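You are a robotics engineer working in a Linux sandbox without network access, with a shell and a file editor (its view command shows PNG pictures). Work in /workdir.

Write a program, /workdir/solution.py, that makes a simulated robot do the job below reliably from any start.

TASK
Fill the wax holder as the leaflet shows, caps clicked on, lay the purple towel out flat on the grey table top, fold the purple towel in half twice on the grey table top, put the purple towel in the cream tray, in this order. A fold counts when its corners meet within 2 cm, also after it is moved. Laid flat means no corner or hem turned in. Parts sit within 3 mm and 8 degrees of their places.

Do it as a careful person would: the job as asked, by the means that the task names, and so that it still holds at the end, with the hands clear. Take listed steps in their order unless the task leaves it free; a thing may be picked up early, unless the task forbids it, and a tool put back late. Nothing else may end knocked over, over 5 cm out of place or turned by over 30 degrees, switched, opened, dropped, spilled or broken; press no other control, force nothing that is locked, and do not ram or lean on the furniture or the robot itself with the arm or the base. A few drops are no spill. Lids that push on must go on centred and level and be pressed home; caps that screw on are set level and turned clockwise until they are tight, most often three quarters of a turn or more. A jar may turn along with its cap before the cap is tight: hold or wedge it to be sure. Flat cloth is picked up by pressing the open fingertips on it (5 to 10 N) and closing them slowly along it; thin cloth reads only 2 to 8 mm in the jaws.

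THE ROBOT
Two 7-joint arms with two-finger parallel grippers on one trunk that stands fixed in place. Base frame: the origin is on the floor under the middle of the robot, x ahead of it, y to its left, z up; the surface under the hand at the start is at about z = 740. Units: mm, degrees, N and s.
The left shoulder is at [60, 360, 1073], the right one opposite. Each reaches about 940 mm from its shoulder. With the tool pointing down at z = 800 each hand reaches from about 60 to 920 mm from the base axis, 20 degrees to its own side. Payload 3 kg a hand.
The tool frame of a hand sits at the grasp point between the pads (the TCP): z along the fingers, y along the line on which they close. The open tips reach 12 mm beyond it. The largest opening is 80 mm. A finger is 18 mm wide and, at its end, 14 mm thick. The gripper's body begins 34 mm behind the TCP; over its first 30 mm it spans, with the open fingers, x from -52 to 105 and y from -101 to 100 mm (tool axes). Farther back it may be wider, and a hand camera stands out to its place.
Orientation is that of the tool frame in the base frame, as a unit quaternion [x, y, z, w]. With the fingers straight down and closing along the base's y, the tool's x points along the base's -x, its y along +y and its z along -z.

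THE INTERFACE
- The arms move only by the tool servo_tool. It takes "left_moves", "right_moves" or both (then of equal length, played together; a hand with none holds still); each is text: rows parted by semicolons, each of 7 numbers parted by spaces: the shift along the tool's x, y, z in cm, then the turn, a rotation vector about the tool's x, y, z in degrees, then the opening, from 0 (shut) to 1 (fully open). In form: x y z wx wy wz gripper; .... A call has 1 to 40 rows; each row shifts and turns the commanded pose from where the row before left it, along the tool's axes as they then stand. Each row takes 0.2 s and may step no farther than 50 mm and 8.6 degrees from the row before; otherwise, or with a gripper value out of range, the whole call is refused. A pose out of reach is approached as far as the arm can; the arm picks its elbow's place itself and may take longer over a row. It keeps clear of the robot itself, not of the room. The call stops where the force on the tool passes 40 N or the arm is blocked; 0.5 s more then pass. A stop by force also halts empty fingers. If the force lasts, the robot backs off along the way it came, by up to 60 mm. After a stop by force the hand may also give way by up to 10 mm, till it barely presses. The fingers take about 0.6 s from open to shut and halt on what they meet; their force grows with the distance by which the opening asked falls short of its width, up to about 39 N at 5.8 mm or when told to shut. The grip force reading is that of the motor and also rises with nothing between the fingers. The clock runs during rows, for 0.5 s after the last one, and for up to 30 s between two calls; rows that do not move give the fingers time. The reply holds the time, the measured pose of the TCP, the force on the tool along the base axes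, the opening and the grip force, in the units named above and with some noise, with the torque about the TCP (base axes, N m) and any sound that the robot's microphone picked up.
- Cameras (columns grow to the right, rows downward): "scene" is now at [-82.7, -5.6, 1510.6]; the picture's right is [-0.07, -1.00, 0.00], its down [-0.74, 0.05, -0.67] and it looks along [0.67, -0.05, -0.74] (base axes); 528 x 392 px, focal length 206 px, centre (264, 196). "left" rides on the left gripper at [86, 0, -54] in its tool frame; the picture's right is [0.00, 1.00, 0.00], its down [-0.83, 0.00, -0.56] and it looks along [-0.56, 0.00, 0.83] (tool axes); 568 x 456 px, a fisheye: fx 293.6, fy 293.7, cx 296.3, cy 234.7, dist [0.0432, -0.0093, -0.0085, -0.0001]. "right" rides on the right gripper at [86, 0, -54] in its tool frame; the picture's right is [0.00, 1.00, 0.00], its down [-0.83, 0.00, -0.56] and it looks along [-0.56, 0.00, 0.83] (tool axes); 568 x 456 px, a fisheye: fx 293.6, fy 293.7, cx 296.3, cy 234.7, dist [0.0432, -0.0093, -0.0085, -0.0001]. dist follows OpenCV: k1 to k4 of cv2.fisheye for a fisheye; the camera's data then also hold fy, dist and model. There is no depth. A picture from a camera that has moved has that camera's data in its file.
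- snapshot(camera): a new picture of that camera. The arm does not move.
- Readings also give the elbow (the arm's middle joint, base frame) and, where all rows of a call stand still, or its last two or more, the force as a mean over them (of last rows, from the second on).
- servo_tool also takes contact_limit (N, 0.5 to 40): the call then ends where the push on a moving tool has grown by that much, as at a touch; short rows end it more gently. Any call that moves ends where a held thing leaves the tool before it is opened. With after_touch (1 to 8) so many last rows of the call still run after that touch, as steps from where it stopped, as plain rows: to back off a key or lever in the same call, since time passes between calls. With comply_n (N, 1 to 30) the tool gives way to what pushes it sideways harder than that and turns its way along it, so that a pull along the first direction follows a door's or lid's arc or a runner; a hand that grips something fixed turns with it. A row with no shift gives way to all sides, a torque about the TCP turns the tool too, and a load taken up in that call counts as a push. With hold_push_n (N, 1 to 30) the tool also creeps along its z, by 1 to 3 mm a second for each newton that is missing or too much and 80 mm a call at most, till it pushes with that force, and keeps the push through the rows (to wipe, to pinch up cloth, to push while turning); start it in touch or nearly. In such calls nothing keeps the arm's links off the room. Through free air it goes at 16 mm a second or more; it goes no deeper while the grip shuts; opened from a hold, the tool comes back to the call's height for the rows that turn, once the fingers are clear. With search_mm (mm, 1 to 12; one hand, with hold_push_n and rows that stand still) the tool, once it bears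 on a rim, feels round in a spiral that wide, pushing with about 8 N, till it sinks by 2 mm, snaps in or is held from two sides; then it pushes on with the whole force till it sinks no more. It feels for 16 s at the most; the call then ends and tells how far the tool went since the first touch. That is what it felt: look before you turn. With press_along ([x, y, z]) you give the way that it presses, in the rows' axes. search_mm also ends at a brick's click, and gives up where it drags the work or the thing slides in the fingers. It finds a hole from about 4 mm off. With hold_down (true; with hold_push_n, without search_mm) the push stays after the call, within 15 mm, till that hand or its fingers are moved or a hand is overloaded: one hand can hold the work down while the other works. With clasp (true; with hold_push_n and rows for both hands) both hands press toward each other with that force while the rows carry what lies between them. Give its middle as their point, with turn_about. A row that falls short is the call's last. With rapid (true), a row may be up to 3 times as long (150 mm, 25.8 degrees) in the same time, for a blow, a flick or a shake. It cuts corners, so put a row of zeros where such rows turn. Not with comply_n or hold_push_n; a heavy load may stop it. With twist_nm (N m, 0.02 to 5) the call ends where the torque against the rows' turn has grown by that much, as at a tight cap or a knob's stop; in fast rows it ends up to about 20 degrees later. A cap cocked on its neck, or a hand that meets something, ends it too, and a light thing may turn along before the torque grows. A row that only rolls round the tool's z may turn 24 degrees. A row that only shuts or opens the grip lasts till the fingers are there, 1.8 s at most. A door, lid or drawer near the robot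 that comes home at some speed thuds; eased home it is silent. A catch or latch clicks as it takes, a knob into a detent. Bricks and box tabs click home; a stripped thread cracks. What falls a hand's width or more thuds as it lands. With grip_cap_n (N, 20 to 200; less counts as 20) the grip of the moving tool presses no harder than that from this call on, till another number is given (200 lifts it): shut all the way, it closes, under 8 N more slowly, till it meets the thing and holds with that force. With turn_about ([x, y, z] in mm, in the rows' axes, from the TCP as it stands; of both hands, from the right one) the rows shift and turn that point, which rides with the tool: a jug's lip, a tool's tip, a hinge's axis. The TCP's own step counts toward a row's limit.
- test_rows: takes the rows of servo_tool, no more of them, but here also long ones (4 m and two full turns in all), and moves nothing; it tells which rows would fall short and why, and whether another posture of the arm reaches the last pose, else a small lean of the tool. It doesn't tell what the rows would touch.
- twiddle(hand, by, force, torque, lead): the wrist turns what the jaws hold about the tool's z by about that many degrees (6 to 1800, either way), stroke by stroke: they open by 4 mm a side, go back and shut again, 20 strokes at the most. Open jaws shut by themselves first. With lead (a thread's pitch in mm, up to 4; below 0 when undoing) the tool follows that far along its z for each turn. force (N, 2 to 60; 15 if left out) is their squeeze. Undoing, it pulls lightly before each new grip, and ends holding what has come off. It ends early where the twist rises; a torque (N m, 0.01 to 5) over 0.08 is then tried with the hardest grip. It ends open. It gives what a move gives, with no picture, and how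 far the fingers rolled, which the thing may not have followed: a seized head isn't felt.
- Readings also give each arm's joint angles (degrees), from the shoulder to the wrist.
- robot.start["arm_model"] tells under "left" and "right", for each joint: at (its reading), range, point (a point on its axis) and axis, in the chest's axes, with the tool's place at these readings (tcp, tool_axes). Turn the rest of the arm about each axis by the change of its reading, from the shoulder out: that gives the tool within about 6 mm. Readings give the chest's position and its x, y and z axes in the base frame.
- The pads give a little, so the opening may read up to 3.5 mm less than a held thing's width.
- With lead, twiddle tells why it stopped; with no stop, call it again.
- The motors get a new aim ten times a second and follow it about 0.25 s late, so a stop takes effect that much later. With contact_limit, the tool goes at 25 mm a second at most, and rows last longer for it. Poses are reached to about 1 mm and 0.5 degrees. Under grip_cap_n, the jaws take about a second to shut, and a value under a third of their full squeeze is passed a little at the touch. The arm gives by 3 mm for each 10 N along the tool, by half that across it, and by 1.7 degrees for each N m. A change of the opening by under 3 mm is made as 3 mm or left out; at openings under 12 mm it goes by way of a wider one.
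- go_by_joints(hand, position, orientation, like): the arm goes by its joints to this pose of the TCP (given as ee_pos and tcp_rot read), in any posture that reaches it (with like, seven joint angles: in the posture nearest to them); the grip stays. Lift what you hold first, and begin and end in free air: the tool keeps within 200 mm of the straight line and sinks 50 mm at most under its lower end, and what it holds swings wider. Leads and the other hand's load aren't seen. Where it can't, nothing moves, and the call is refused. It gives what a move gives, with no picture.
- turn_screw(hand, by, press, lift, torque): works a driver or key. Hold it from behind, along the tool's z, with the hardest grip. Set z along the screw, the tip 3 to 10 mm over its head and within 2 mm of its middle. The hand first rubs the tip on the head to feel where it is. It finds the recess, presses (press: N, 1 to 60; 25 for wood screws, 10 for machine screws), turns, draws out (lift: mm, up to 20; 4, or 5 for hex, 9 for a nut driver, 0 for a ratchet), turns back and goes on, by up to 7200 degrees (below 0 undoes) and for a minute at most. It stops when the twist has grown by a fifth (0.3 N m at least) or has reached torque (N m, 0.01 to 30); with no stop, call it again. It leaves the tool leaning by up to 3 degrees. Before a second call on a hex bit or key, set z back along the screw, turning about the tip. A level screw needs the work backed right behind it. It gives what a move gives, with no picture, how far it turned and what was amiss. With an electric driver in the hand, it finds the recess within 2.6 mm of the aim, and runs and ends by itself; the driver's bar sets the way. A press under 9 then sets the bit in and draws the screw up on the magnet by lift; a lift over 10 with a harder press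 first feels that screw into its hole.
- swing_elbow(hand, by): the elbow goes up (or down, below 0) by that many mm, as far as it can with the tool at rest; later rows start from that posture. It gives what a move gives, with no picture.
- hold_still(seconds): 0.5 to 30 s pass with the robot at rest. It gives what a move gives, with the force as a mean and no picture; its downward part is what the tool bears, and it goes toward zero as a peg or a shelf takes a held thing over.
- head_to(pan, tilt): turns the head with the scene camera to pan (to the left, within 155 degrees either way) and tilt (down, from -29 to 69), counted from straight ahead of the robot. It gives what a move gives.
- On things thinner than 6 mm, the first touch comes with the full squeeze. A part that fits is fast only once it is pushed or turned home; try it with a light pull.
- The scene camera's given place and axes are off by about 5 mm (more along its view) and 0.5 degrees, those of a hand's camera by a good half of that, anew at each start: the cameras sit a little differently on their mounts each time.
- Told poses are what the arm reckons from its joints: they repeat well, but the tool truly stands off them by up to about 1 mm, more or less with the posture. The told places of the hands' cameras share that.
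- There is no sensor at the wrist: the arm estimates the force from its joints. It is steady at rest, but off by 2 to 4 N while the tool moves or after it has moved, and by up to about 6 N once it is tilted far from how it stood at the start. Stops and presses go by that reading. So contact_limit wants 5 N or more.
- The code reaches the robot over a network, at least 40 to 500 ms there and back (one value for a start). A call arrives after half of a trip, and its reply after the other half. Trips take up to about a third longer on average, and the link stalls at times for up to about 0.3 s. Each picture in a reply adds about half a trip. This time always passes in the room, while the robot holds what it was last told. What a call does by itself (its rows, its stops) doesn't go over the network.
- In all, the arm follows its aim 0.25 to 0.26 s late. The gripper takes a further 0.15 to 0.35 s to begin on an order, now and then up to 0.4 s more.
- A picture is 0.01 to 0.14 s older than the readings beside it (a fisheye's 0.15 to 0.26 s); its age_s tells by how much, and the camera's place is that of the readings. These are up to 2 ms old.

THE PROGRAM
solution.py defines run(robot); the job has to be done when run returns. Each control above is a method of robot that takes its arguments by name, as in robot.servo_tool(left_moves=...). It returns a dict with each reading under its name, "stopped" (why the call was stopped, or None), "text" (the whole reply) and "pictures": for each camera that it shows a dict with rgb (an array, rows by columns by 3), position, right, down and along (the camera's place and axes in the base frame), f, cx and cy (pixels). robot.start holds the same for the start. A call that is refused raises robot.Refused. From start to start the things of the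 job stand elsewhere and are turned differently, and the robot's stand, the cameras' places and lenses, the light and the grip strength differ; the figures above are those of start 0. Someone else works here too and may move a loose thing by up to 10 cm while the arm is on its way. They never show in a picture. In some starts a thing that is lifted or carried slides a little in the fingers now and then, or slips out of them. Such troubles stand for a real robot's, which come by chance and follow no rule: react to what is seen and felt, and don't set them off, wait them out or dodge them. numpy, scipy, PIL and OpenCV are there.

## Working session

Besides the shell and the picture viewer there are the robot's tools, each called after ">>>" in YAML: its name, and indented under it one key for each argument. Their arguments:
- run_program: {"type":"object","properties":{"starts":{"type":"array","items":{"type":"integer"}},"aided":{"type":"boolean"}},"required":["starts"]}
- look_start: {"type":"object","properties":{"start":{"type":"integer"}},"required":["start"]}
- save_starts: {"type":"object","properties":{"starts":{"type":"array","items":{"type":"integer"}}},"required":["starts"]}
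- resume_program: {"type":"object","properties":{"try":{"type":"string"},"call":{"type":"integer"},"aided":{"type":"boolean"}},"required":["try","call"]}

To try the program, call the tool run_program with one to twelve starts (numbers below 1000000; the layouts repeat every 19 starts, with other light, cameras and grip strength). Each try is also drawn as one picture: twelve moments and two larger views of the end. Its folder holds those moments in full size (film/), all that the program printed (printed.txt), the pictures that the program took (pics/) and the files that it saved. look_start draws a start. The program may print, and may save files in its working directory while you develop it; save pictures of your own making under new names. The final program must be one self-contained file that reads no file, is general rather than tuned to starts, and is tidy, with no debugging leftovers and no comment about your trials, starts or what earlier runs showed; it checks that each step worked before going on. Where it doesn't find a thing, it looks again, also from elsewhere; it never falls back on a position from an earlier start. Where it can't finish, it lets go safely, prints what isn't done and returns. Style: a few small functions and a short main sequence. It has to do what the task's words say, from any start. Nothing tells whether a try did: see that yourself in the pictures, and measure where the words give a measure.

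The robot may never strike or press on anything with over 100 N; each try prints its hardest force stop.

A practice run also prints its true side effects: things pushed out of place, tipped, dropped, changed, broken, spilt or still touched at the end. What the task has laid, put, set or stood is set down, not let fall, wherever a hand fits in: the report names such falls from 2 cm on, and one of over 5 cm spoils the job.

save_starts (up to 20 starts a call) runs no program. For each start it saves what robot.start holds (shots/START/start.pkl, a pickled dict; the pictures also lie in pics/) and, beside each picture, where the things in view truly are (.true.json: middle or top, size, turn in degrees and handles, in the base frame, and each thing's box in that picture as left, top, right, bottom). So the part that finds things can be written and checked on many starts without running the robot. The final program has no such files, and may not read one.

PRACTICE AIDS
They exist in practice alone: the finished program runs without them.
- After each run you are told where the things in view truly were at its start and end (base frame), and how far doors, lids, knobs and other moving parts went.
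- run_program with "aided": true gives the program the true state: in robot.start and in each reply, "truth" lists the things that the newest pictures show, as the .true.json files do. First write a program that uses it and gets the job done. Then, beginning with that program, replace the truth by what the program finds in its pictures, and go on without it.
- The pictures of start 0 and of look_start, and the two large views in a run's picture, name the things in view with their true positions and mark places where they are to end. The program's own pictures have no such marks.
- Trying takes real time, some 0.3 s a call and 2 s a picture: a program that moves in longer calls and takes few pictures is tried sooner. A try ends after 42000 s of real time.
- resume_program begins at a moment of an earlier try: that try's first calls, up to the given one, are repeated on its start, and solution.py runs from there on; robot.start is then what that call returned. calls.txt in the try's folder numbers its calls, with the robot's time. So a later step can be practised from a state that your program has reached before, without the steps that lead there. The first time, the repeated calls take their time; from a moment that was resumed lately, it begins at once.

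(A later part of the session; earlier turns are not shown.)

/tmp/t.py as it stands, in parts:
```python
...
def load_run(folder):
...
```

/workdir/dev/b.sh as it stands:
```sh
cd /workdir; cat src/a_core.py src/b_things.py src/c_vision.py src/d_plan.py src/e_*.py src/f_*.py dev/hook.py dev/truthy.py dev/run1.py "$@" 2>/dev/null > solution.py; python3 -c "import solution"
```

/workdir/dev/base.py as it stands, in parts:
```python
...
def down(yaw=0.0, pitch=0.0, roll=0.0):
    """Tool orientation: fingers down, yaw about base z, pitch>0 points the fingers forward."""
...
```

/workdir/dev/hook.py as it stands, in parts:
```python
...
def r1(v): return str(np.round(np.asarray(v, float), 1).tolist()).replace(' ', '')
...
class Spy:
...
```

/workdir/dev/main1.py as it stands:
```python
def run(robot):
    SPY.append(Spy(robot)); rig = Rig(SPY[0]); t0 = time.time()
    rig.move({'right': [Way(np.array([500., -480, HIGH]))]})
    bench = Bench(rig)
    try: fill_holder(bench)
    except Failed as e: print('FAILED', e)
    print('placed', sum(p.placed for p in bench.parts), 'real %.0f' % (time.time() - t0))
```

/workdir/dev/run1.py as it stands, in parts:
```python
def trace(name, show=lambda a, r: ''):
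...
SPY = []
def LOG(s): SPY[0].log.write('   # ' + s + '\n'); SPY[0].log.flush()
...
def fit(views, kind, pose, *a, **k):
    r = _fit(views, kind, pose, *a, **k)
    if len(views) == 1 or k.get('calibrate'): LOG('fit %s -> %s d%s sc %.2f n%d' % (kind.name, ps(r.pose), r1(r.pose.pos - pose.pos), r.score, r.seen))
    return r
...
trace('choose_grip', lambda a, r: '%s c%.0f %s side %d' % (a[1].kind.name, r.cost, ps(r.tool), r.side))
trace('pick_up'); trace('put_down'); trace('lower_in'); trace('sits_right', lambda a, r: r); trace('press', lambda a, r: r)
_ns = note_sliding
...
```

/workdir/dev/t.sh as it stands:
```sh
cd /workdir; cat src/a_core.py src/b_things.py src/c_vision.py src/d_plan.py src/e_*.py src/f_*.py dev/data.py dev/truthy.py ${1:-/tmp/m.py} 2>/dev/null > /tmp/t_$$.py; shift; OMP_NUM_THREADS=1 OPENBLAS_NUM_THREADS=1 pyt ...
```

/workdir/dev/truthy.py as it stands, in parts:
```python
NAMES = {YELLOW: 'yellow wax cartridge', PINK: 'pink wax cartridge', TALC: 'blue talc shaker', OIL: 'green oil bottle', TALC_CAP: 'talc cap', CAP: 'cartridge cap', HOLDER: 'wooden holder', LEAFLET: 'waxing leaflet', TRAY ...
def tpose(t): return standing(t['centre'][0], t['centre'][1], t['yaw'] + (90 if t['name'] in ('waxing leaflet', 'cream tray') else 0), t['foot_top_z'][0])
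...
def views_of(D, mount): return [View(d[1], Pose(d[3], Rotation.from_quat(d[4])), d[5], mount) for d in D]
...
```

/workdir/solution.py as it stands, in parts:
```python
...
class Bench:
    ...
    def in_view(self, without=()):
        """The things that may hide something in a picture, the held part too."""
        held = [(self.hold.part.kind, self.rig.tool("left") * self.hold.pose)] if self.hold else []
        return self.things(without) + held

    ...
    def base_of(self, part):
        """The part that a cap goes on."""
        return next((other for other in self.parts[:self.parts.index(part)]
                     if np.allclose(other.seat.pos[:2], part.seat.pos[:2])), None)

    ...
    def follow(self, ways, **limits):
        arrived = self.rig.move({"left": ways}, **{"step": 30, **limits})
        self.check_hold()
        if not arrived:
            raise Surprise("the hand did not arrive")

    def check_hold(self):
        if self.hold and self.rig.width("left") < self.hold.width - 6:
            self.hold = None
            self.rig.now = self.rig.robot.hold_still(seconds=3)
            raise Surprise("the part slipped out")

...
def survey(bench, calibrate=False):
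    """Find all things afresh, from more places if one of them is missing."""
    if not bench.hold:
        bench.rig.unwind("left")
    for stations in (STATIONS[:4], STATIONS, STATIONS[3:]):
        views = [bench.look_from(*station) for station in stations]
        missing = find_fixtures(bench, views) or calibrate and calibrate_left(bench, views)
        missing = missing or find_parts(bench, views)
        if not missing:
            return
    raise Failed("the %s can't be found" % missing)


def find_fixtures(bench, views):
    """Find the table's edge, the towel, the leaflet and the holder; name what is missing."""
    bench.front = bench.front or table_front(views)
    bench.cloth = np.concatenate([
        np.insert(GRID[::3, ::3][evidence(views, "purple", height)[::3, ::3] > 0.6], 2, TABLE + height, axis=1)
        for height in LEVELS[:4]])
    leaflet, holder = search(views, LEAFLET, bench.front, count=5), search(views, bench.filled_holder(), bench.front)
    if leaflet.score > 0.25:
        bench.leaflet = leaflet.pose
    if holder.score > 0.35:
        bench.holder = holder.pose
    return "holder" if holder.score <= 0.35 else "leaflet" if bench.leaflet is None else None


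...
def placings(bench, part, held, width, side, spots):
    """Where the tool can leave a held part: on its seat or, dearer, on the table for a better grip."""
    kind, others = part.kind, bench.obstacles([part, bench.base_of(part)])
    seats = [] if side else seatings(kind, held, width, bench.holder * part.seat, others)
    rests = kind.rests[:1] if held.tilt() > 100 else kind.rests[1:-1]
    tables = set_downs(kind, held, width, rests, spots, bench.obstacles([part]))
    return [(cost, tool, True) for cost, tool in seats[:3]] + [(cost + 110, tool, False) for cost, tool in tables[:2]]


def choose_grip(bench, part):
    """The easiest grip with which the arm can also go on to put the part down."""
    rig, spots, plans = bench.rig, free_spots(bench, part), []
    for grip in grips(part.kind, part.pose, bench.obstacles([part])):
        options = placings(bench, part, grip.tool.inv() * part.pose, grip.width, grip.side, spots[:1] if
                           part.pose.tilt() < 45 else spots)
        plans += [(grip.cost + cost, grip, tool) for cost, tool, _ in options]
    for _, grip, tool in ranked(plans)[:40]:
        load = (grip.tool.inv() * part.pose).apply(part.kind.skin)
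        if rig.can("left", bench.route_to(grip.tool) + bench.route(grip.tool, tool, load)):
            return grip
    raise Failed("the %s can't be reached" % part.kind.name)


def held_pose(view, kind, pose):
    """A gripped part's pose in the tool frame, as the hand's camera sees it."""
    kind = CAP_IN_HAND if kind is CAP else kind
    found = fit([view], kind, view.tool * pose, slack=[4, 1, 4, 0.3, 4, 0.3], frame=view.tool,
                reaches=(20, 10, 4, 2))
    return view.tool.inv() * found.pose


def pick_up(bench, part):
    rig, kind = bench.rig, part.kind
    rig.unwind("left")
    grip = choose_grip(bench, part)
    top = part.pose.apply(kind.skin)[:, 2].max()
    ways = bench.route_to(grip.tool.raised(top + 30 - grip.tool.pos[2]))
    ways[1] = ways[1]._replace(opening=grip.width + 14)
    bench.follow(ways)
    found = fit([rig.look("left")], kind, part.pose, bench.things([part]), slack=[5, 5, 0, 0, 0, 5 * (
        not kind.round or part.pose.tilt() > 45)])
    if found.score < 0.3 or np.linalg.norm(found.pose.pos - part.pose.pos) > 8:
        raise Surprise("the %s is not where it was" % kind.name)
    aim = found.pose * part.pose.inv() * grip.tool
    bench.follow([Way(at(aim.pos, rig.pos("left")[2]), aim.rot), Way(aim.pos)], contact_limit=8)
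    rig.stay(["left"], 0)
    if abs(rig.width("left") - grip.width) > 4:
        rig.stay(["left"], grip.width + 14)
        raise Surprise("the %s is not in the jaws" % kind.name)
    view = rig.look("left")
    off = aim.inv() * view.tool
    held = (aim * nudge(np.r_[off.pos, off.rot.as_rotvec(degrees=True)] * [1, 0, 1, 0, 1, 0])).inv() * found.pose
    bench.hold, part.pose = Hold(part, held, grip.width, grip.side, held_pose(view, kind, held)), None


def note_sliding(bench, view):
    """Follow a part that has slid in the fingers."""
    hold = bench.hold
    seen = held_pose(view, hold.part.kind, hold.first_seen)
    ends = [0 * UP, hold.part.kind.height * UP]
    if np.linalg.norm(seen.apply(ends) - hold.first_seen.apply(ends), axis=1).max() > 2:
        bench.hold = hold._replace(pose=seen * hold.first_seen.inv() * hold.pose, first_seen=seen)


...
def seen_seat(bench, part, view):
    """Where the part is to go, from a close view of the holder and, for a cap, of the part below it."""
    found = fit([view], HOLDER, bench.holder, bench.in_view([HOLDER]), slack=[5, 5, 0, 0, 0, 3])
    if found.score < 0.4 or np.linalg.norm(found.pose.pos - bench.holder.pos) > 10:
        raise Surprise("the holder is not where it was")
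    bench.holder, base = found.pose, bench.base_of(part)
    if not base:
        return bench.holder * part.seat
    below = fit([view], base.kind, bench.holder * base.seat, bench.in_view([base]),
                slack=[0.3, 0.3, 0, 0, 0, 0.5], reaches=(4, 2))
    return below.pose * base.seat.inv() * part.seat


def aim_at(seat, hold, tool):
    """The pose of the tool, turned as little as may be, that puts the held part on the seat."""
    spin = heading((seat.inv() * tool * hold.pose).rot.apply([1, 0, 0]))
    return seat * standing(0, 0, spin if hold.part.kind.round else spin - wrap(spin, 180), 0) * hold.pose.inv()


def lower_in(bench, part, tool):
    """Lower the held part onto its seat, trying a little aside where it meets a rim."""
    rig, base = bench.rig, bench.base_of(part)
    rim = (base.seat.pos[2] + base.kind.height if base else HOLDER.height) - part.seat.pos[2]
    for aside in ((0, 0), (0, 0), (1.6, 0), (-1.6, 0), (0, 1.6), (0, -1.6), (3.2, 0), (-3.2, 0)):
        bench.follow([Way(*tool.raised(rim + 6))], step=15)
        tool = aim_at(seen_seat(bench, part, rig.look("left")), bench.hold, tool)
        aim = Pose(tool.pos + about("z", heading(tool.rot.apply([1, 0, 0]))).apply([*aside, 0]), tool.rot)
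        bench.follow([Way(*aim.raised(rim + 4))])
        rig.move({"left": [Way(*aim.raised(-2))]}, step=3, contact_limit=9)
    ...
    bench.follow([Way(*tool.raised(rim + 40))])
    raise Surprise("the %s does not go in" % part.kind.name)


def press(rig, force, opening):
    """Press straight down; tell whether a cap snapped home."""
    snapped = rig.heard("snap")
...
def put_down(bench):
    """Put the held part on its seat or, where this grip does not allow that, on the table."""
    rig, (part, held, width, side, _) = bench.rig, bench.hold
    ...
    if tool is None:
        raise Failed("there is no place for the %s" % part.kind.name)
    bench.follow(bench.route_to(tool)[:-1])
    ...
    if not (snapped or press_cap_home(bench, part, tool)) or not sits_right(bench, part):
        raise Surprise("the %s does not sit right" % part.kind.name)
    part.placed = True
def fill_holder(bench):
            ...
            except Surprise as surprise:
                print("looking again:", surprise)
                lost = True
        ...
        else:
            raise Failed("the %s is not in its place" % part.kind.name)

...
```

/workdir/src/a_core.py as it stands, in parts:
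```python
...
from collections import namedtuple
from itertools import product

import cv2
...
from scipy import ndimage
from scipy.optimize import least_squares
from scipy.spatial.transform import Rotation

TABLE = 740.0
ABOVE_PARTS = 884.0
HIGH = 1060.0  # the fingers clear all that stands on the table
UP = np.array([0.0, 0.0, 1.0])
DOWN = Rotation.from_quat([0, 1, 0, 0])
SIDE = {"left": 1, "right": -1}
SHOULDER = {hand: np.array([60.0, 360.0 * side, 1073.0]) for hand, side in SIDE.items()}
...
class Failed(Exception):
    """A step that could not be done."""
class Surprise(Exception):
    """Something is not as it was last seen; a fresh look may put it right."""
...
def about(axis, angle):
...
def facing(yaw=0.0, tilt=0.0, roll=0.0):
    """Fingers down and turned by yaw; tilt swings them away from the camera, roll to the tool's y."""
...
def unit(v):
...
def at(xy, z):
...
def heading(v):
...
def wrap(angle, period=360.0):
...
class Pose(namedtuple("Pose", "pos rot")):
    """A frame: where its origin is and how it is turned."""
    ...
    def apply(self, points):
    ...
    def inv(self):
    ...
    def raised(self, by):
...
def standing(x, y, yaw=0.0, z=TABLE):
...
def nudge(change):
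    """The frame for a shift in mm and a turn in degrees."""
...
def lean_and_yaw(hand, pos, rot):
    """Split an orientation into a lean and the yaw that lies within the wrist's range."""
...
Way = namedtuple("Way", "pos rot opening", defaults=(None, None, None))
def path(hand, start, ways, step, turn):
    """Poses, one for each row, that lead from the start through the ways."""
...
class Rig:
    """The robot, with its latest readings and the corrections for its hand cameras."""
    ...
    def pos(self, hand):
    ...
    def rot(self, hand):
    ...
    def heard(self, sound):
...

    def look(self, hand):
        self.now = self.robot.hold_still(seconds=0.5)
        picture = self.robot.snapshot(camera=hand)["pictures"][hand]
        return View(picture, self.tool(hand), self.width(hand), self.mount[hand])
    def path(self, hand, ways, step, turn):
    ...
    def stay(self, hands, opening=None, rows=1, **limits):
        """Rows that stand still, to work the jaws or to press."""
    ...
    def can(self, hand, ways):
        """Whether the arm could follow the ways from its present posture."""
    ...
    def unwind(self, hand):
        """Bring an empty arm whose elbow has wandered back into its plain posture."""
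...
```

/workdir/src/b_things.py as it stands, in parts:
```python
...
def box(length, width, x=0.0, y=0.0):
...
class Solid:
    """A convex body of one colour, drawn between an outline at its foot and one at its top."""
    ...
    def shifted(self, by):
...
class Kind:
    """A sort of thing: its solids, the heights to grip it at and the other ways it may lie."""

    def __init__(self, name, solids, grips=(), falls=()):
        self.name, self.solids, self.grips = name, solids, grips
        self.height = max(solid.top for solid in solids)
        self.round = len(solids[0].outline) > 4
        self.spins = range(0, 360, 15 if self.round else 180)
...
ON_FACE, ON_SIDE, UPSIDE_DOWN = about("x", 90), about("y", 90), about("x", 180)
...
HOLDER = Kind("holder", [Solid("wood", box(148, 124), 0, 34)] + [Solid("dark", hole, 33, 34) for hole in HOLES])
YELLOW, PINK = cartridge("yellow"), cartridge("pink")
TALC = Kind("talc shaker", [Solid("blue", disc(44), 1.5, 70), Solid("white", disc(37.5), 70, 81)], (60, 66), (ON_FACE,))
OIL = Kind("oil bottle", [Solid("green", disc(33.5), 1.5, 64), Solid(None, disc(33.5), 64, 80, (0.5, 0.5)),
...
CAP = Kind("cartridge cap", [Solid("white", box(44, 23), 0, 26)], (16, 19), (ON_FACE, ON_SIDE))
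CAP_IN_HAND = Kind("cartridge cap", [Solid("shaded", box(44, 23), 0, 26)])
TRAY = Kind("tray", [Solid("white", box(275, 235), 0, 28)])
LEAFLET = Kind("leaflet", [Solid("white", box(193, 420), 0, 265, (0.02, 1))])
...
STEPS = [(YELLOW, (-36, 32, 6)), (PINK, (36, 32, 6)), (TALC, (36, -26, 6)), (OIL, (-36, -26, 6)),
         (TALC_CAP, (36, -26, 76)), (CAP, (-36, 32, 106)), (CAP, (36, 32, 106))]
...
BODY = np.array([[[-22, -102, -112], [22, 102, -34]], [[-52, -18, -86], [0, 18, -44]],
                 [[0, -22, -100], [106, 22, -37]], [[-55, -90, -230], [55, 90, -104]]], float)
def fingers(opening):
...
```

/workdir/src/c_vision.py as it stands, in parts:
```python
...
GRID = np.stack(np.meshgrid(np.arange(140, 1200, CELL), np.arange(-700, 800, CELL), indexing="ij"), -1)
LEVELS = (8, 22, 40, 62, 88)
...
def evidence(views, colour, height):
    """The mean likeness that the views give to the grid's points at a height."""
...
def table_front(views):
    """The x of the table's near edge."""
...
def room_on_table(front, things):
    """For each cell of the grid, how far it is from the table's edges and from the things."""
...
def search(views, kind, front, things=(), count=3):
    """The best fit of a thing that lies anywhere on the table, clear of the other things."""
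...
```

```bash
cd /workdir && df -h . | tail -1 && cat > src/d_plan.py <<'EOF'


# ---------------------------------------------------------------- planning

Grip = namedtuple("Grip", "cost tool width side")


def corners_of(boxes):
    return np.array([corner for low, high in boxes for corner in product(*zip(low, high))])


def gap(boxes, points):
    """The least distance from the boxes to the points."""
    points = points[(points ** 2).sum(1) < 260 ** 2]
    outside = np.maximum(boxes[:, None, 0] - points, points - boxes[:, None, 1]).clip(0)
    return np.sqrt((outside ** 2).sum(-1).min(initial=1e4))


def ranked(options):
    return sorted((option for option in options if np.isfinite(option[0])), key=lambda option: option[0])


def strain(hand, tool):
    """How awkward a pose of the tool is for the arm; infinite where it is out of reach."""
    axis, offset = tool.rot.apply(UP), tool.pos - SHOULDER[hand]
    out = unit(offset * [1, 1, 0])
    wrist = offset - 207 * axis - 88 * unit(np.cross(axis, np.cross(UP, out)))
    roll = lean_and_yaw(hand, *tool)[1] - heading(out) + 45 * SIDE[hand]
    cramped = max(0, 250 - wrist @ out)
    if cramped > 80 or np.linalg.norm(wrist) > 716 or abs(roll) > 158:
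        return np.inf
    stretched = max(0, np.linalg.norm(wrist) - 680)
    return stretched + cramped / 2 + max(0, abs(roll) + cramped - 120) / 2 + abs(roll) / 50


@lru_cache
def ways_to_hold(kind):
    """Grips in a part's own frame, from its top and, for a cap, from its open end too."""
    found = []
    for side, height, tilt in product((0,) if kind.round else (0, 90), kind.grips, range(-180, 180, 5)):
        if abs(tilt) <= 65 or kind.hollow and abs(tilt) >= 120:
            outline = [solid for solid in kind.solids if solid.foot < height - 8][-1].outline
            width = np.ptp(outline[:, int(side == 0)])
            tool = Pose((height if abs(tilt) < 90 else kind.height - height) * UP, facing(side, tilt))
            skin = tool.inv().apply(kind.skin)
            if gap(BODY, skin) > 2.5 and gap(fingers(width + 2), skin) > 0.3:
                found.append(Grip(abs(wrap(tilt, 180)) + 1.5 * (height - kind.grips[0]), tool, width, side))
    return found


class Space:
    """The room that a hand has among obstacles, which are given as points."""

    def __init__(self, hand, obstacles):
        self.hand, self.obstacles = hand, obstacles

    def cost(self, tool, opening):
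        """The cost of a pose of the hand; infinite where it can't be there."""
        cost = strain(self.hand, tool)
        if np.isinf(cost) or tool.apply(corners_of(fingers(opening)))[:, 2].min() < TABLE + 1:
            return np.inf
        room = min(tool.apply(corners_of(BODY))[:, 2].min() - TABLE,
                   gap(np.concatenate([BODY, fingers(opening)]), tool.inv().apply(self.obstacles)))
        return np.inf if room < 3 else cost + 60 * np.exp(-room / 8)

    def grips(self, kind, pose):
        """For each way to hold a part, the easiest pose of the tool that takes it where it is."""
        turned = [pose * standing(0, 0, spin, 0) for spin in kind.spins]
        if kind.round and pose.tilt() > 45 and pose.tilt() < 135:
            turned = [one for one in turned if abs(one.rot.apply([0, 1, 0])[2]) < 0.05]
        for grip in ways_to_hold(kind):
            options = []
            for tool in (one * grip.tool for one in turned):
                if tool.tilt() < 119 or abs(tool.rot.apply([0, 1, 0])[2]) > 0.05:
                    continue
                lift = max(0, TABLE + 2.5 - tool.apply(corners_of(fingers(grip.width)))[:, 2].min(),
                           TABLE + 5 - tool.apply(corners_of(BODY))[:, 2].min())
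                if lift < (5 if pose.tilt() < 45 else 9):
                    cost = grip.cost + self.cost(tool.raised(lift), grip.width + 14) + 2 * lift
                    options.append(grip._replace(cost=cost, tool=tool.raised(lift)))
            yield from ranked(options)[:1]

    def seatings(self, kind, held, width, seat):
        """Poses of the tool that put a held part on its seat, the easiest first."""
        tools = [seat * standing(0, 0, spin, 0) * held.inv() for spin in kind.spins]
        return ranked((self.cost(tool, width + 8), tool) for tool in tools if tool.tilt() > 110)

    def set_downs(self, kind, held, width, spots):
        """Poses of the tool that stand a held part on the table, or lay it down if it is held upside down."""
        rest = kind.rests[int(held.tilt() < 90)]
        turns = [rest.rot * about("z", spin) * held.rot.inv() for spin in kind.spins]
        level = min(turns, key=lambda rot: 3 * abs(rot.apply([0, 1, 0])[2]) + rot.apply(UP)[2])
        if abs(level.apply([0, 1, 0])[2]) > 0.15:
            return []
        tilt = np.degrees(np.arctan2(-level.apply([1, 0, 0])[2], -level.apply(UP)[2]))
        depth, _, height = np.ptp((facing(0, tilt) * held.rot).apply(kind.skin), axis=0)
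        settles = 0.6 * heading([height, depth]) * kind.hollow  # from this lean a cap drops level by itself
        options = []
        for spot, yaw, lean in product(spots, range(0, 360, 45), {0, settles / 2, settles}):
            tool = Pose(0 * UP, facing(yaw, tilt - lean * np.sign(tilt)))
            points = (tool * held).apply(kind.skin)
            tool = Pose(at(spot - points.mean(0)[:2], TABLE - points[:, 2].min()), tool.rot)
            options.append((self.cost(tool, width + 20) + lean + abs(tilt) / 2, tool))
        return ranked(options)

    def eased(self, tool):
        """The pose shifted toward or away from the shoulder, to where the arm turns the hand freely."""
        out = (tool.pos - SHOULDER[self.hand]) * [1, 1, 0]
        reach = np.linalg.norm(out)
        return Pose(tool.pos + out * (np.clip(reach, 400, 620) / reach - 1), tool.rot)

    def route(self, start, end, load=None):
        """Ways from one pose to another: up, across above all parts and clear of the obstacles, and down.

        The load is given as points in the tool frame; it is allowed to hang lower than it was gripped.
        """
        boxes = np.array([*BODY, *fingers(80)] + ([] if load is None else [[load.min(0), load.max(0)]]))
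        stops = [start, self.eased(start), self.eased(end), end]
        poses = path(self.hand, Way(*start), [Way(*stop) for stop in stops], 25, 12)
        hang = min(pose.rot.apply(corners_of(boxes))[:, 2].min() for pose in poses) - 25 * (load is not None)
        for height in np.arange(max(ABOVE_PARTS - hang, start.pos[2], end.pos[2]), 1250, 15):
            frames = (Pose(at(pose.pos, height), pose.rot) for pose in poses)
            if all(gap(boxes, frame.inv().apply(self.obstacles)) > 10 for frame in frames):
                break
        return [Way(at(stop.pos, height), stop.rot) for stop in stops] + [Way(*end)]
EOF
cat > src/e_holder.py <<'EOF'


# ---------------------------------------------------------------- the table

# Where the hands look over the table from: x, y, yaw and tilt.
STATIONS = [(540, 330, 0, -15), (720, 380, 0, -10), (680, 200, -90, -15), (700, 300, -170, -20),
            (560, 520, -90, -15), (500, 120, -30, -15), (640, -20, -30, -10), (800, 150, -20, 0)]
TRAY_STATIONS = [(560, -380, 0, -20), (640, -330, 90, -15), (500, -250, 0, -20), (700, -450, 20, -15)]
Hold = namedtuple("Hold", "hand part pose width side first_seen")


class Part:
    def __init__(self, kind, seat):
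        self.kind, self.seat = kind, standing(seat[0], seat[1], 0, seat[2])
        self.pose, self.placed, self.snapped = None, False, not kind.hollow


class Bench:
    """What is known of the things on the table, and the one hand that works among them at a time."""

    def __init__(self, rig):
        self.rig, self.hand = rig, "right"
        self.parts = [Part(*step) for step in STEPS]
        self.front = self.holder = self.leaflet = self.tray = self.hold = None
        self.cloth = np.zeros((0, 3))

    def tool(self):
        return self.rig.tool(self.hand)

    def load(self):
        """The kind and the pose in the tool frame of what the working hand holds, as a list."""
        return [(self.hold.part.kind, self.hold.pose)] if self.hold and self.hold.hand == self.hand else []

    def things(self, without=()):
        found = [(HOLDER, self.holder), (LEAFLET, self.leaflet), (TRAY, self.tray)]
        for part in self.parts:
            pose = self.holder * part.seat if part.placed else part.pose
            found.append((part.kind, None if part in without else pose))
        return [(kind, pose) for kind, pose in found if pose is not None and kind not in without]

    def in_view(self, without=()):
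        """The things that may hide something in a picture, the held part too."""
        return self.things(without) + [(kind, self.tool() * pose) for kind, pose in self.load()]

    def space(self, without=(), hand=None):
        points = [pose.apply(kind.skin) for kind, pose in self.things(without)]
        return Space(hand or self.hand, np.concatenate([self.cloth, *points]))

    def filled_holder(self):
        return Kind("holder", HOLDER.solids + [solid.shifted(part.seat.pos) for part in self.parts if part.placed
                                               for solid in part.kind.solids])

    def base_of(self, part):
        """The part that a cap goes on."""
        return next((other for other in self.parts[:self.parts.index(part)]
                     if np.allclose(other.seat.pos[:2], part.seat.pos[:2])), None)

    def route_to(self, end):
        return self.space().route(self.tool(), end, *[pose.apply(kind.skin) for kind, pose in self.load()])

    def move(self, ways, **limits):
        arrived = self.rig.move({self.hand: ways}, **{"step": 30, **limits})
        if self.load() and self.rig.width(self.hand) < 5:
            self.hold = None
            self.rig.wait(3)
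            raise Surprise("the part slipped out")
        return arrived

    def follow(self, ways, **limits):
        if not self.move(ways, **limits):
            raise Surprise("the hand did not arrive")

    def rise(self):
        self.move([Way(self.tool().pos + 30 * UP)], step=8)
        self.move([Way(at(self.tool().pos, max(self.tool().pos[2], ABOVE_PARTS + 25)))])

    def use(self, hand):
        """Give the table to one hand; the other waits at its side."""
        if hand != self.hand:
            self.move(self.route_to(Pose(np.array([480.0, 560 * SIDE[self.hand], HIGH]), facing()))[:-1], step=45)
            self.hand = hand
        if not self.load():
            self.rig.unwind(hand)

    def look_from(self, tool):
        """A picture from a pose, or from above it where there is no room."""
        ways = self.route_to(tool)[:None if self.space().cost(tool, 80) < 25 else -1]
        self.move([ways[0], ways[1]._replace(opening=None if self.load() else 80), *ways[2:]], step=45)
        return self.rig.look(self.hand)

    def views_from(self, stations, height=HIGH):
        return [self.look_from(Pose(at(place, height), facing(yaw, tilt))) for *place, yaw, tilt in stations]


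def calibrated(views, kind, pose):
    """Learn how a camera sits on its hand from far and near views of a thing; return the thing's pose."""
    for _ in range(3):
        pose, score, _ = fit(views, kind, pose, calibrate=True)
    if score > 0.5:
        return pose
    views[0].mount[:] = 0


def find_tray(bench, calibrate=False):
    bench.use("right")
    for stations in (TRAY_STATIONS[:2], TRAY_STATIONS):
        views = bench.views_from(stations)
        tray, score, _ = search(views, TRAY, bench.front)
        if score > 0.4 and calibrate:
            x, y = tray.pos[:2]
            views += bench.views_from([(x + 110, y - 90, 0, -10), (x + 110, y + 100, 90, -10)], ABOVE_PARTS - 20)
            tray = calibrated(views, TRAY, tray)
        if score > 0.4 and tray:
            bench.tray = tray
            return
    raise Failed("the tray can't be found")


def survey(bench, calibrate=False):
    """Find the holder and all things round it afresh, from more places if one of them is missing."""
    bench.use("left")
    for stations in (STATIONS[:4], STATIONS, STATIONS[3:]):
        views = bench.views_from(stations)
        missing = find_fixtures(bench, views)
        if calibrate and not missing:
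            x, y = max(bench.holder.pos[0], 420), bench.holder.pos[1]
            near = bench.views_from([(x, y, -120, -10), (x, y, -10, -10)], ABOVE_PARTS + 15)
            bench.holder = calibrated(views + near, HOLDER, bench.holder)
        missing = missing or ("holder" if bench.holder is None else find_parts(bench, views))
        if not missing:
            return
    raise Failed("the %s can't be found" % missing)


def find_fixtures(bench, views):
    """Find the table's edge, the towel, the leaflet and the holder; name what is missing."""
    bench.front = bench.front or table_front(views)
    bench.cloth = np.concatenate([
        np.insert(GRID[::3, ::3][evidence(views, "purple", height)[::3, ::3] > 0.6], 2, TABLE + height, axis=1)
        for height in LEVELS[:4]])
    leaflet, holder = search(views, LEAFLET, bench.front, count=5), search(views, bench.filled_holder(), bench.front)
    if leaflet.score > 0.25:
        bench.leaflet = leaflet.pose
    if holder.score > 0.35:
        bench.holder = holder.pose
    return "holder" if holder.score <= 0.35 else "leaflet" if bench.leaflet is None else None


def find_parts(bench, views):
    """Find the loose parts, the tall ones first; name one that is missing."""
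    loose = [part for part in bench.parts if not part.placed and not (bench.hold and bench.hold.part is part)]
    for part in loose:
        part.pose = None
    for part in sorted(loose[::-1], key=lambda part: -part.kind.height):
        found = search(views, part.kind, bench.front, bench.things())
        if found.score > (0.55 if part.kind.hollow else 0.4):
            part.pose = found.pose
    if loose and loose[0].pose is None and not bench.hold:
        loose[0].placed = on_its_seat(bench, loose[0], views)
    return next((part.kind.name for part in loose if part.pose is None and not part.placed), None)


def on_its_seat(bench, part, views):
    """Whether the views show the part where it belongs."""
    seat, kind = bench.holder * part.seat, CAP_IN_HAND if part.kind is CAP else part.kind
    found = fit(views, kind, seat, bench.things([part]), slack=[1, 1, 2, 1, 1, 1])
    off = (seat.inv() * found.pose).apply(kind.middle) - kind.middle
    return found.score > 0.3 and np.linalg.norm(off) < 4


# ---------------------------------------------------------------- the holder

def free_spots(bench, part, hand):
    """A few roomy places on the table within easy reach of the left hand and of the given one."""
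    room = room_on_table(bench.front, bench.things([part]))
    room = np.minimum(room, cKDTree(np.r_[bench.cloth[:, :2], [[0, 0]]]).query(GRID)[0])
    awkward = sum(abs(np.linalg.norm(GRID - SHOULDER[one][:2], axis=2) - 560).clip(130) for one in ("left", hand))
    worth = room.clip(max=120) + room / 100 - awkward / 3
    peaks = np.argwhere((worth == ndimage.maximum_filter(worth, 15)) & (room > 45))
    return [GRID[tuple(peak)] for peak in sorted(peaks, key=lambda peak: -worth[tuple(peak)])[:3]]


def best_hand(bench, part):
    """The hand that reaches a part's seat most easily, and at what cost."""
    options = []
    for hand, extra in (("left", 0), ("right", 45)):
        space, seat = bench.space([part, bench.base_of(part)], hand), bench.holder * part.seat
        for grip in ways_to_hold(part.kind):
            if not grip.side and grip.cost + extra < min(options, default=[150])[0]:
                seatings = space.seatings(part.kind, grip.tool.inv(), grip.width, seat)
                options += [(grip.cost + cost + extra, hand) for cost, _ in seatings[:1]]
    return min(options, default=(np.inf, "left"))


def placings(bench, part, held, width, side, spots, detour):
    """Where the tool can leave a held part: on its seat or, dearer, on the table for a better grip."""
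    seats = [] if side else bench.space([part, bench.base_of(part)]).seatings(
        part.kind, held, width, bench.holder * part.seat)
    tables = bench.space([part]).set_downs(part.kind, held, width, spots)
    return [(cost, tool, True) for cost, tool in seats[:3]] + [(cost + detour, tool, False) for cost, tool in tables[:2]]


def choose_grip(bench, part):
    """The easiest grip with which an arm can also go on to put the part down."""
    least, seater = best_hand(bench, part)
    if np.isinf(least):
        raise Failed("the place of the %s can't be reached" % part.kind.name)
    spots = free_spots(bench, part, seater)[:1 if part.pose.tilt() < 45 else 3]
    for hand in sorted(SIDE, key=lambda hand: hand != seater):
        grips, plans = ranked(bench.space([part], hand).grips(part.kind, part.pose)), []
        if grips:
            bench.use(hand)
        for grip in grips:
            options = placings(bench, part, grip.tool.inv() * part.pose, grip.width, grip.side, spots, least + 110)
            plans += [(grip.cost + cost, grip, tool) for cost, tool, _ in options]
        for _, grip, tool in ranked(plans)[:40]:
            load = (grip.tool.inv() * part.pose).apply(part.kind.skin)
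            if bench.rig.can(hand, bench.route_to(grip.tool) + bench.space([part]).route(grip.tool, tool, load)):
                return grip
    raise Failed("the %s can't be reached" % part.kind.name)


def held_pose(view, kind, pose, slides=(0,)):
    """A gripped part's fit in the tool frame, as the hand's camera sees it; it may have slid down."""
    kind = CAP_IN_HAND if kind is CAP else kind
    fits = [fit([view], kind, (view.tool * pose).raised(-slide), slack=[2, 1, 3, 0.3, 3, 0.3], frame=view.tool,
                reaches=(8, 4, 2)) for slide in slides]
    found = max(fits, key=lambda found: found.score)
    return found._replace(pose=view.tool.inv() * found.pose)


def pick_up(bench, part):
    grip = choose_grip(bench, part)
    rig, hand, kind = bench.rig, bench.hand, part.kind
    top = part.pose.apply(kind.skin)[:, 2].max()
    ways = bench.route_to(grip.tool.raised(top + 30 - grip.tool.pos[2]))
    bench.follow([ways[0], ways[1]._replace(opening=grip.width + 14), *ways[2:]])
    turnable = not kind.round or 45 < part.pose.tilt() < 135
    found = fit([rig.look(hand)], kind, part.pose, bench.things([part]), slack=[5, 5, 0, 0, 0, 5 * turnable])
    if found.score < 0.3 or np.linalg.norm(found.pose.pos - part.pose.pos) > 8:
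        raise Surprise("the %s is not where it was" % kind.name)
    aim = found.pose * part.pose.inv() * grip.tool
    bench.follow([Way(at(aim.pos, rig.pos(hand)[2]), aim.rot), Way(aim.pos)], contact_limit=8)
    rig.stay([hand], 0)
    if abs(rig.width(hand) - grip.width) > 4:
        rig.stay([hand], grip.width + 14)
        raise Surprise("the %s is not in the jaws" % kind.name)
    view = rig.look(hand)
    off = aim.inv() * view.tool
    held = (aim * nudge(np.r_[off.pos, off.rot.as_rotvec(degrees=True)] * [1, 0, 1, 0, 1, 0])).inv() * found.pose
    bench.hold = Hold(hand, part, held, grip.width, grip.side, held_pose(view, kind, held).pose)
    part.pose = None


def note_sliding(bench, view):
    """Follow a part that has slid in the fingers."""
    hold = bench.hold
    seen, score, _ = held_pose(view, hold.part.kind, hold.first_seen, range(0, 31, 4))
    ends = [0 * UP, hold.part.kind.height * UP]
    if score > 0.3 and np.linalg.norm(seen.apply(ends) - hold.first_seen.apply(ends), axis=1).max() > 3:
        bench.hold = hold._replace(pose=seen * hold.first_seen.inv() * hold.pose, first_seen=seen)


def let_go(bench, room):
    bench.rig.stay([bench.hand], bench.hold.width + room)
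    bench.hold = None
    bench.rise()


def set_on_table(bench, tool):
    bench.follow(bench.route_to(tool.raised(25)))
    bench.move([Way(*tool.raised(-5))], step=3, contact_limit=6)
    let_go(bench, 20)


def seen_seat(bench, part, view):
    """Where the part is to go, from a close view of the holder and, for a cap, of the part below it."""
    found = fit([view], HOLDER, bench.holder, bench.in_view([HOLDER]), slack=[5, 5, 0, 0, 0, 3])
    if found.score < 0.4 or np.linalg.norm(found.pose.pos - bench.holder.pos) > 10:
        raise Surprise("the holder is not where it was")
    bench.holder, base = found.pose, bench.base_of(part)
    if not base:
        return bench.holder * part.seat
    below = fit([view], base.kind, bench.holder * base.seat, bench.in_view([base]),
                slack=[0.3, 0.3, 0, 0, 0, 0.5], reaches=(4, 2))
    return below.pose * base.seat.inv() * part.seat


def aim_at(seat, hold, tool):
    """The pose of the tool, turned as little as may be, that puts the held part on the seat."""
    spin = heading((seat.inv() * tool * hold.pose).rot.apply([1, 0, 0]))
    return seat * standing(0, 0, spin if hold.part.kind.round else spin - wrap(spin, 180), 0) * hold.pose.inv()


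def lower_in(bench, part, tool):
    """Lower the held part onto its seat, trying a little aside where it meets a rim."""
    rig, base = bench.rig, bench.base_of(part)
    rim = (base.seat.pos[2] + base.kind.height if base else HOLDER.height) - part.seat.pos[2]
    for aside in ((0, 0), (0, 0), (1.6, 0), (-1.6, 0), (0, 1.6), (0, -1.6), (3.2, 0), (-3.2, 0)):
        bench.follow([Way(*tool.raised(rim + 6))], step=15)
        tool = aim_at(seen_seat(bench, part, rig.look(bench.hand)), bench.hold, tool)
        aim = Pose(tool.pos + about("z", heading(tool.rot.apply([1, 0, 0]))).apply([*aside, 0]), tool.rot)
        bench.follow([Way(*aim.raised(rim + 4))])
        bench.move([Way(*aim.raised(-2))], step=3, contact_limit=9)
        if bench.tool().pos[2] < tool.pos[2] + (rim - 4 if base else 8):
            return
        bench.move([Way(at(bench.tool().pos, tool.pos[2] + rim + 35))], step=10)
        note_sliding(bench, rig.look(bench.hand))
        tool = aim_at(bench.holder * part.seat, bench.hold, tool)
    raise Surprise("the %s does not go in" % part.kind.name)


def press(bench, force):
    """Press straight down; tell whether a cap snapped home."""
    snapped = bench.rig.heard("snap")
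    bench.rig.stay([bench.hand], rows=8, hold_push_n=force, press_along=bench.tool().rot.inv().apply(-UP).tolist())
    return snapped or bench.rig.heard("snap")


def put_down(bench):
    """Put the held part on its seat or, where this grip does not allow that, on the table."""
    hand, part, held, width, side, _ = bench.hold
    bench.use(hand)
    least, seater = best_hand(bench, part)
    options = ranked(placings(bench, part, held, width, side, free_spots(bench, part, seater), min(least, 150) + 110))
    tool, seated = next(((tool, seated) for _, tool, seated in options if bench.rig.can(hand, bench.route_to(tool))),
                        (None, False))
    if tool is None:
        raise Failed("there is no place for the %s" % part.kind.name)
    bench.follow(bench.route_to(tool)[:-1])
    view = bench.rig.look(hand)
    note_sliding(bench, view)
    if not seated:
        set_on_table(bench, (tool * held * bench.hold.pose.inv()))
        return survey(bench)
    lower_in(bench, part, aim_at(seen_seat(bench, part, view), bench.hold, tool))
    part.snapped = part.snapped or press(bench, 26)
    let_go(bench, 8)
    part.placed = on_its_seat(bench, part, [bench.rig.look(hand)]) or not part.snapped
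    if not part.placed:
        raise Surprise("the %s does not sit right" % part.kind.name)


def press_cap_home(bench, part):
    """Press a cap that sits loose with the shut fingertips, till it snaps or is felt to be home."""
    bench.use(best_hand(bench, part)[1])
    seat = bench.holder * part.seat
    tips = Pose((part.kind.height + 12) * UP, facing())
    for _, tool in bench.space([part, bench.base_of(part)]).seatings(part.kind, tips.inv(), 0, seat)[:1]:
        ways = bench.route_to(tool.raised(30))
        bench.follow([ways[0], ways[1]._replace(opening=0), *ways[2:]])
        bench.move([Way(*tool.raised(-4))], step=3, contact_limit=6)
        part.snapped = press(bench, 30)
        bench.rise()
    part.placed = on_its_seat(bench, part, [bench.look_from(bench.tool())])
    if not part.placed:
        raise Surprise("the %s does not sit right" % part.kind.name)


def fill_holder(bench):
    for part in bench.parts:
        lost = False
        for _ in range(12):
            try:
                if lost:
                    lost = survey(bench)
                if not part.placed:
                    if not bench.hold:
                        pick_up(bench, part)
                    put_down(bench)
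                if part.placed and not part.snapped:
                    press_cap_home(bench, part)
            except Surprise as surprise:
                print("looking again:", surprise)
                lost = True
            if part.placed and part.snapped:
                break
        else:
            raise Failed("the %s is not in its place" % part.kind.name)
EOF
python3 - <<'EOF'
p='src/a_core.py'; s=open(p).read()
s=s.replace("from itertools import product\n","from functools import lru_cache\nfrom itertools import product\n")
s=s.replace("from scipy.optimize import least_squares\n","from scipy.spatial import cKDTree\n")
s=s.replace('''    def look(self, hand):
        self.now = self.robot.hold_still(seconds=0.5)
''','''    def wait(self, seconds):
        self.now = self.robot.hold_still(seconds=seconds)

    def look(self, hand):
        self.wait(0.5)
''')
open(p,'w').write(s)
p='src/b_things.py'; s=open(p).read()
s=s.replace('''    def __init__(self, name, solids, grips=(), falls=()):
        self.name, self.solids, self.grips = name, solids, grips
''','''    def __init__(self, name, solids, grips=(), falls=()):
        self.name, self.solids, self.grips = name, solids, grips
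        self.hollow = name.endswith("cap")
''')
s=s.replace("(60, 66), (ON_FACE,))","(60, 66, 83), (ON_FACE,))")
open(p,'w').write(s)
p='dev/run1.py'; s=open(p).read()
s=s.replace("trace('sits_right', lambda a, r: r)","trace('on_its_seat', lambda a, r: r); trace('best_hand', lambda a, r: r); trace('press_cap_home')")
s=s.replace("if len(views) == 1 or k.get('calibrate'): LOG","if (len(views) == 1 and not k.get('frame')) or k.get('calibrate'): LOG")
s+='''
trace('held_pose', lambda a, r: '%s d%s sc %.2f' % (a[1].name, r1(r.pose.pos - a[2].pos), r.score))
trace('calibrated', lambda a, r: r1(a[0][0].mount))
'''
open(p,'w').write(s)
open('dev/main1.py','w').write('''def run(robot):
    SPY.append(Spy(robot)); rig = Rig(SPY[0]); t0 = time.time()
    bench = Bench(rig)
    try:
        survey(bench, calibrate=True); find_tray(bench, calibrate=True); fill_holder(bench)
    except Failed as e: print('FAILED', e)
    print('placed', sum(p.placed for p in bench.parts), 'real %.0f' % (time.time() - t0))
''')
EOF
sed -i 's/; shift; OMP/; [ $# -gt 0 ] \&\& shift; OMP/' dev/t.sh
sh dev/b.sh dev/main1.py
cat > dev/v3.py <<'EOF'
# in-hand slide measurement against the truth
for folder in sys.argv[1:]:
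    D = load_run(folder); first = None
    for k, d in enumerate(D):
        v = views_of([d], d[6])[0]; held = None
        for t in d[2]:
            kind = next((K for K, n in NAMES.items() if n == t['name']), None)
            if kind and kind.grips and np.linalg.norm(np.array(t['centre'][:2]) - d[3][:2]) < 6 and t['foot_top_z'][1] > d[3][2] - 13 and d[5] < t['size'][0] + 1 and t['tilt'] < 5 and d[5] < 45 and not 26 < d[5] < 36: held = kind, t
        if not held: first = None; continue
        kind, t = held; true = v.tool.inv() * tpose(t)
        if t['foot_top_z'][0] < 742: first = held_pose(v, kind, true).pose; true0 = true; continue
        if first is None: continue
        f = held_pose(v, kind, first, range(0, 31, 4))
        print(folder[-8:], k + 1, kind.name[:12], 'z', round(d[3][2]), 'true', np.round(true.pos - true0.pos, 0), 'seen', np.round(f.pose.pos - first.pos, 1), np.round((f.pose.rot * first.rot.inv()).as_rotvec(degrees=True)[1], 1), 'sc %.2f' % f.score)
EOF
sh dev/t.sh dev/v3.py runs/034_start118 runs/034_start114
```

```text
/dev/vda        252G  2.0G   80G   3% /
start118 9 yellow cartr z 982 true [-0.  0.  0.] seen [ 0.2 -0.2 -0.3] 0.4 sc 0.68
start118 16 yellow cartr z 976 true [0. 1. 0.] seen [0.2 0.5 0.1] 0.5 sc 0.59
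start118 17 yellow cartr z 872 true [-0.  0.  0.] seen [ 1.   0.2 -0.4] 0.3 sc 0.60
start118 21 pink cartrid z 983 true [ 0. -1.  4.] seen [ 0.1 -0.2  4.7] 0.6 sc 0.60
start118 22 pink cartrid z 884 true [0. 0. 4.] seen [ 0.1 -0.2  4.3] 0.5 sc 0.58
start118 26 talc shaker z 971 true [-1.  0.  0.] seen [-4.5 -0.2  5.2] 0.5 sc 0.54
start118 27 talc shaker z 845 true [ 0. -0.  1.] seen [-7.3  0.2 -9.1] -8.3 sc 0.74
start118 31 oil bottle z 974 true [-0.  0. -0.] seen [-6.1  0.6 11.6] -2.8 sc 0.44
start118 32 oil bottle z 871 true [-1. -0. -1.] seen [-5.   0.1 -0.5] -3.3 sc 0.33
start118 36 talc cap z 903 true [ 0. -1. -0.] seen [-1.  -0.2  0.2] -0.8 sc 0.88
start118 37 talc cap z 849 true [ 0. -1.  0.] seen [-0.8 -0.1  0.5] -1.0 sc 0.84
start118 41 cartridge ca z 900 true [ 0.  0. 21.] seen [-0.5 -0.4 20.6] -0.4 sc 0.67
start114 9 yellow cartr z 985 true [-1.  0. -0.] seen [ 0.  -0.3  0.4] 0.3 sc 0.56
start114 10 yellow cartr z 879 true [-1.  0.  0.] seen [ 0.5 -0.5  0.3] 0.3 sc 0.56
start114 14 pink cartrid z 982 true [-0. -1.  1.] seen [-0.4 -0.   1.8] 0.1 sc 0.62
start114 15 pink cartrid z 879 true [ 0. -0. -0.] seen [-4.4 -0.  -0.7] -2.3 sc 0.57
start114 19 talc shaker z 956 true [-0. -1.  0.] seen [-0.6  0.   0.4] -1.5 sc 0.55
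start114 20 talc shaker z 840 true [ 0.  0. -0.] seen [-0.6  0.3  0.1] -1.5 sc 0.57
start114 24 oil bottle z 976 true [0. 1. 1.] seen [-1.  -0.1 -0.7] -0.8 sc 0.62
start114 25 oil bottle z 873 true [-0.  1.  1.] seen [-3.9 -0.3 -0. ] -2.5 sc 0.44
start114 29 talc cap z 904 true [ 0. -1.  0.] seen [-0.4 -0.3 -0.3] -0.7 sc 0.92
start114 30 talc cap z 849 true [-1. -0.  0.] seen [-0.7  0.2  0.3] -0.6 sc 0.85
start114 34 cartridge ca z 901 true [-1. -0.  1.] seen [0.1 0.1 0.3] 0.0 sc 0.92
start114 41 cartridge ca z 901 true [-1. -0.  0.] seen [-0.2  0.2  0.5] 0.1 sc 0.82
start114 42 cartridge ca z 888 true [0. 0. 1.] seen [-0.2  0.3  0.6] 0.1 sc 0.85
start114 46 cartridge ca z 903 true [-0.  0.  0.] seen [-0.1 -0.4  0.5] 0.2 sc 0.71
start114 47 cartridge ca z 891 true [0. 0. 0.] seen [ 0.2 -0.4  0.3] -0.1 sc 0.73
```

```bash
cd /workdir && python3 - <<'EOF'
p='src/e_holder.py'; s=open(p).read()
a=s.index('def held_pose('); b=s.index('def pick_up(')
s=s[:a]+'''def held_pose(view, kind, pose):
    """A gripped part's pose in the tool frame, as the hand's camera sees it."""
    found = fit([view], kind.in_shade, view.tool * pose, slack=[0.5, 0.5, 0.5, 0, 0, 0], reaches=(6, 3, 2))
    return view.tool.inv() * found.pose


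def slide_of(view, kind, pose):
    """How far a gripped part has slid from a pose, down or along the fingers, in the tool frame."""
    start = view.tool * pose
    fits = [fit([view], kind.in_shade, frame * nudge([0, 0, by, 0, 0, 0]) * frame.inv() * start,
                slack=[0.1, 0.1, 1, 0, 0, 0], frame=frame, reaches=(4, 2))
            for frame in (Pose(start.pos, DOWN), view.tool) for by in range(0, 31, 3)]
    best = max(fits, key=lambda found: found.score)
    slide = view.tool.rot.inv().apply(best.pose.pos - start.pos)
    return slide * (best.score > fits[0].score + 0.1 or np.linalg.norm(fits[0].pose.pos - best.pose.pos) < 2)


'''+s[b:]
a=s.index('def note_sliding('); b=s.index('def let_go(')
s=s[:a]+'''def note_sliding(bench, view):
    hold = bench.hold
    slide = slide_of(view, hold.part.kind, hold.first_seen)
    if np.linalg.norm(slide) > 2:
        shift = Pose(slide, Rotation.identity())
        bench.hold = hold._replace(pose=shift * hold.pose, first_seen=shift * hold.first_seen)


'''+s[b:]
s=s.replace("held_pose(view, kind, held).pose)","held_pose(view, kind, held))")
s=s.replace('''    seat, kind = bench.holder * part.seat, CAP_IN_HAND if part.kind is CAP else part.kind
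''','''    seat, kind = bench.holder * part.seat, part.kind.in_shade
''')
open(p,'w').write(s)
p='src/b_things.py'; s=open(p).read()
s=s.replace('''CAP_IN_HAND = Kind("cartridge cap", [Solid("shaded", box(44, 23), 0, 26)])''','''CAP.in_shade = Kind("cartridge cap", [Solid("shaded", box(44, 23), 0, 26)])''')
s=s.replace('''        self.hollow = name.endswith("cap")
''','''        self.hollow, self.in_shade = name.endswith("cap"), self
''')
open(p,'w').write(s)
p='dev/run1.py'; s=open(p).read()
s=s.replace("trace('held_pose', lambda a, r: '%s d%s sc %.2f' % (a[1].name, r1(r.pose.pos - a[2].pos), r.score))","trace('slide_of', lambda a, r: r1(r))")
s=s.replace("(len(views) == 1 and not k.get('frame'))","(len(views) == 1 and k.get('frame') is None)")
open(p,'w').write(s)
p='dev/v3.py'; s=open(p).read()
s=s.replace("held_pose(v, kind, true).pose","held_pose(v, kind, true)")
a=s.index("        f = held_pose")
s=s[:a]+"        print(folder[-8:], k + 1, kind.name[:12], 'z', round(d[3][2]), 'true', np.round(true.pos - true0.pos, 0), 'seen', np.round(slide_of(v, kind, first), 1))\n"
open(p,'w').write(s)
EOF
sh dev/t.sh dev/v3.py runs/034_start118 runs/034_start114 runs/033_start100 runs/034_start116 | awk '{$1=$1};1'
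```

```text
start118 9 yellow cartr z 982 true [-0. 0. 0.] seen [-0. -0. 0.]
start118 16 yellow cartr z 976 true [0. 1. 0.] seen [0. 0.1 0. ]
start118 17 yellow cartr z 872 true [-0. 0. 0.] seen [ 0. -0. -0.5]
start118 21 pink cartrid z 983 true [ 0. -1. 4.] seen [-0. -0.1 5.1]
start118 22 pink cartrid z 884 true [0. 0. 4.] seen [ 0. -0. 3.4]
start118 26 talc shaker z 971 true [-1. 0. 0.] seen [-0. -0. -0.1]
start118 27 talc shaker z 845 true [ 0. -0. 1.] seen [ 0. 0. -0.1]
start118 31 oil bottle z 974 true [-0. 0. -0.] seen [-0. 0. -0.8]
start118 32 oil bottle z 871 true [-1. -0. -1.] seen [-0. -0. -0.4]
start118 36 talc cap z 903 true [ 0. -1. -0.] seen [-0.1 -0.1 -0.5]
start118 37 talc cap z 849 true [ 0. -1. 0.] seen [-0. -0. -0.1]
start118 41 cartridge ca z 900 true [ 0. 0. 21.] seen [-0. -0. 20.2]
start114 9 yellow cartr z 985 true [-1. 0. -0.] seen [-0. -0. 0.1]
start114 10 yellow cartr z 879 true [-1. 0. 0.] seen [-0. -0.1 0.2]
start114 14 pink cartrid z 982 true [-0. -1. 1.] seen [0. 0. 0.]
start114 15 pink cartrid z 879 true [ 0. -0. -0.] seen [-0. -0. -0.]
start114 19 talc shaker z 956 true [-0. -1. 0.] seen [-0. 0. -0.1]
start114 20 talc shaker z 840 true [ 0. 0. -0.] seen [-0.1 0.1 -0.1]
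start114 24 oil bottle z 976 true [0. 1. 1.] seen [-0. 0. -0.5]
start114 25 oil bottle z 873 true [-0. 1. 1.] seen [-0. -0. -0.]
start114 29 talc cap z 904 true [ 0. -1. 0.] seen [-0.1 -0.1 -0.5]
start114 30 talc cap z 849 true [-1. -0. 0.] seen [-0. 0. -0.2]
start114 34 cartridge ca z 901 true [-1. -0. 1.] seen [-0. 0. 0.2]
start114 41 cartridge ca z 901 true [-1. -0. 0.] seen [-0. 0.1 0.1]
start114 42 cartridge ca z 888 true [0. 0. 1.] seen [-0. 0.1 0.1]
start114 46 cartridge ca z 903 true [-0. 0. 0.] seen [-0. -0.1 -0. ]
start114 47 cartridge ca z 891 true [0. 0. 0.] seen [-0. -0.1 0.2]
start100 9 yellow cartr z 978 true [ 0. -0. 0.] seen [-0. -0. 0.]
start100 10 yellow cartr z 873 true [ 0. -1. -0.] seen [-0. -0.2 -0.1]
start100 14 pink cartrid z 987 true [0. 0. 0.] seen [0. 0.1 0.4]
start100 15 pink cartrid z 879 true [-0. 0. -0.] seen [-0. 0. 0.4]
start100 19 talc shaker z 957 true [-1. 0. 1.] seen [-0.1 -0. -0.3]
start100 20 talc shaker z 840 true [ 1. -0. 1.] seen [-0. -0.1 0.7]
start100 24 oil bottle z 975 true [ 0. -1. -0.] seen [-0. 0. 0.7]
start100 25 oil bottle z 872 true [ 1. -1. 0.] seen [0. 0. 0.]
start100 29 talc cap z 903 true [-1. -0. -0.] seen [-0. -0. -0.1]
start100 30 talc cap z 848 true [-1. -0. 0.] seen [-0. -0. -0.3]
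start116 9 yellow cartr z 977 true [ 1. -0. 0.] seen [-0. 0.1 -0.2]
start116 10 yellow cartr z 874 true [ 1. 0. -0.] seen [0. 0.1 0. ]
start116 14 pink cartrid z 983 true [0. 0. 0.] seen [-0. -0.1 0. ]
start116 15 pink cartrid z 879 true [-0. -1. 0.] seen [-0. -0. -0.2]
start116 19 talc shaker z 942 true [-0. -0. 0.] seen [-0. 0. -0.6]
start116 26 talc shaker z 942 true [ 0. -0. 0.] seen [-0. -0.1 -0.1]
start116 33 talc shaker z 943 true [1. 0. 1.] seen [ 0. -0. 0.]
start116 40 talc shaker z 943 true [ 0. -1. 0.] seen [-0. -0.1 -0.5]
start116 47 talc shaker z 942 true [-0. 0. -0.] seen [-0. 0. -0.8]
start116 54 talc shaker z 943 true [ 1. 0. -0.] seen [ 0. -0. -0.]
start116 61 talc shaker z 943 true [ 1. 0. -1.] seen [-0. -0.1 -0.8]
start116 68 talc shaker z 942 true [-0. 1. 0.] seen [ 0. -0.1 -0.1]
start116 75 talc shaker z 942 true [0. 1. 0.] seen [-0. -0. -0.3]
```

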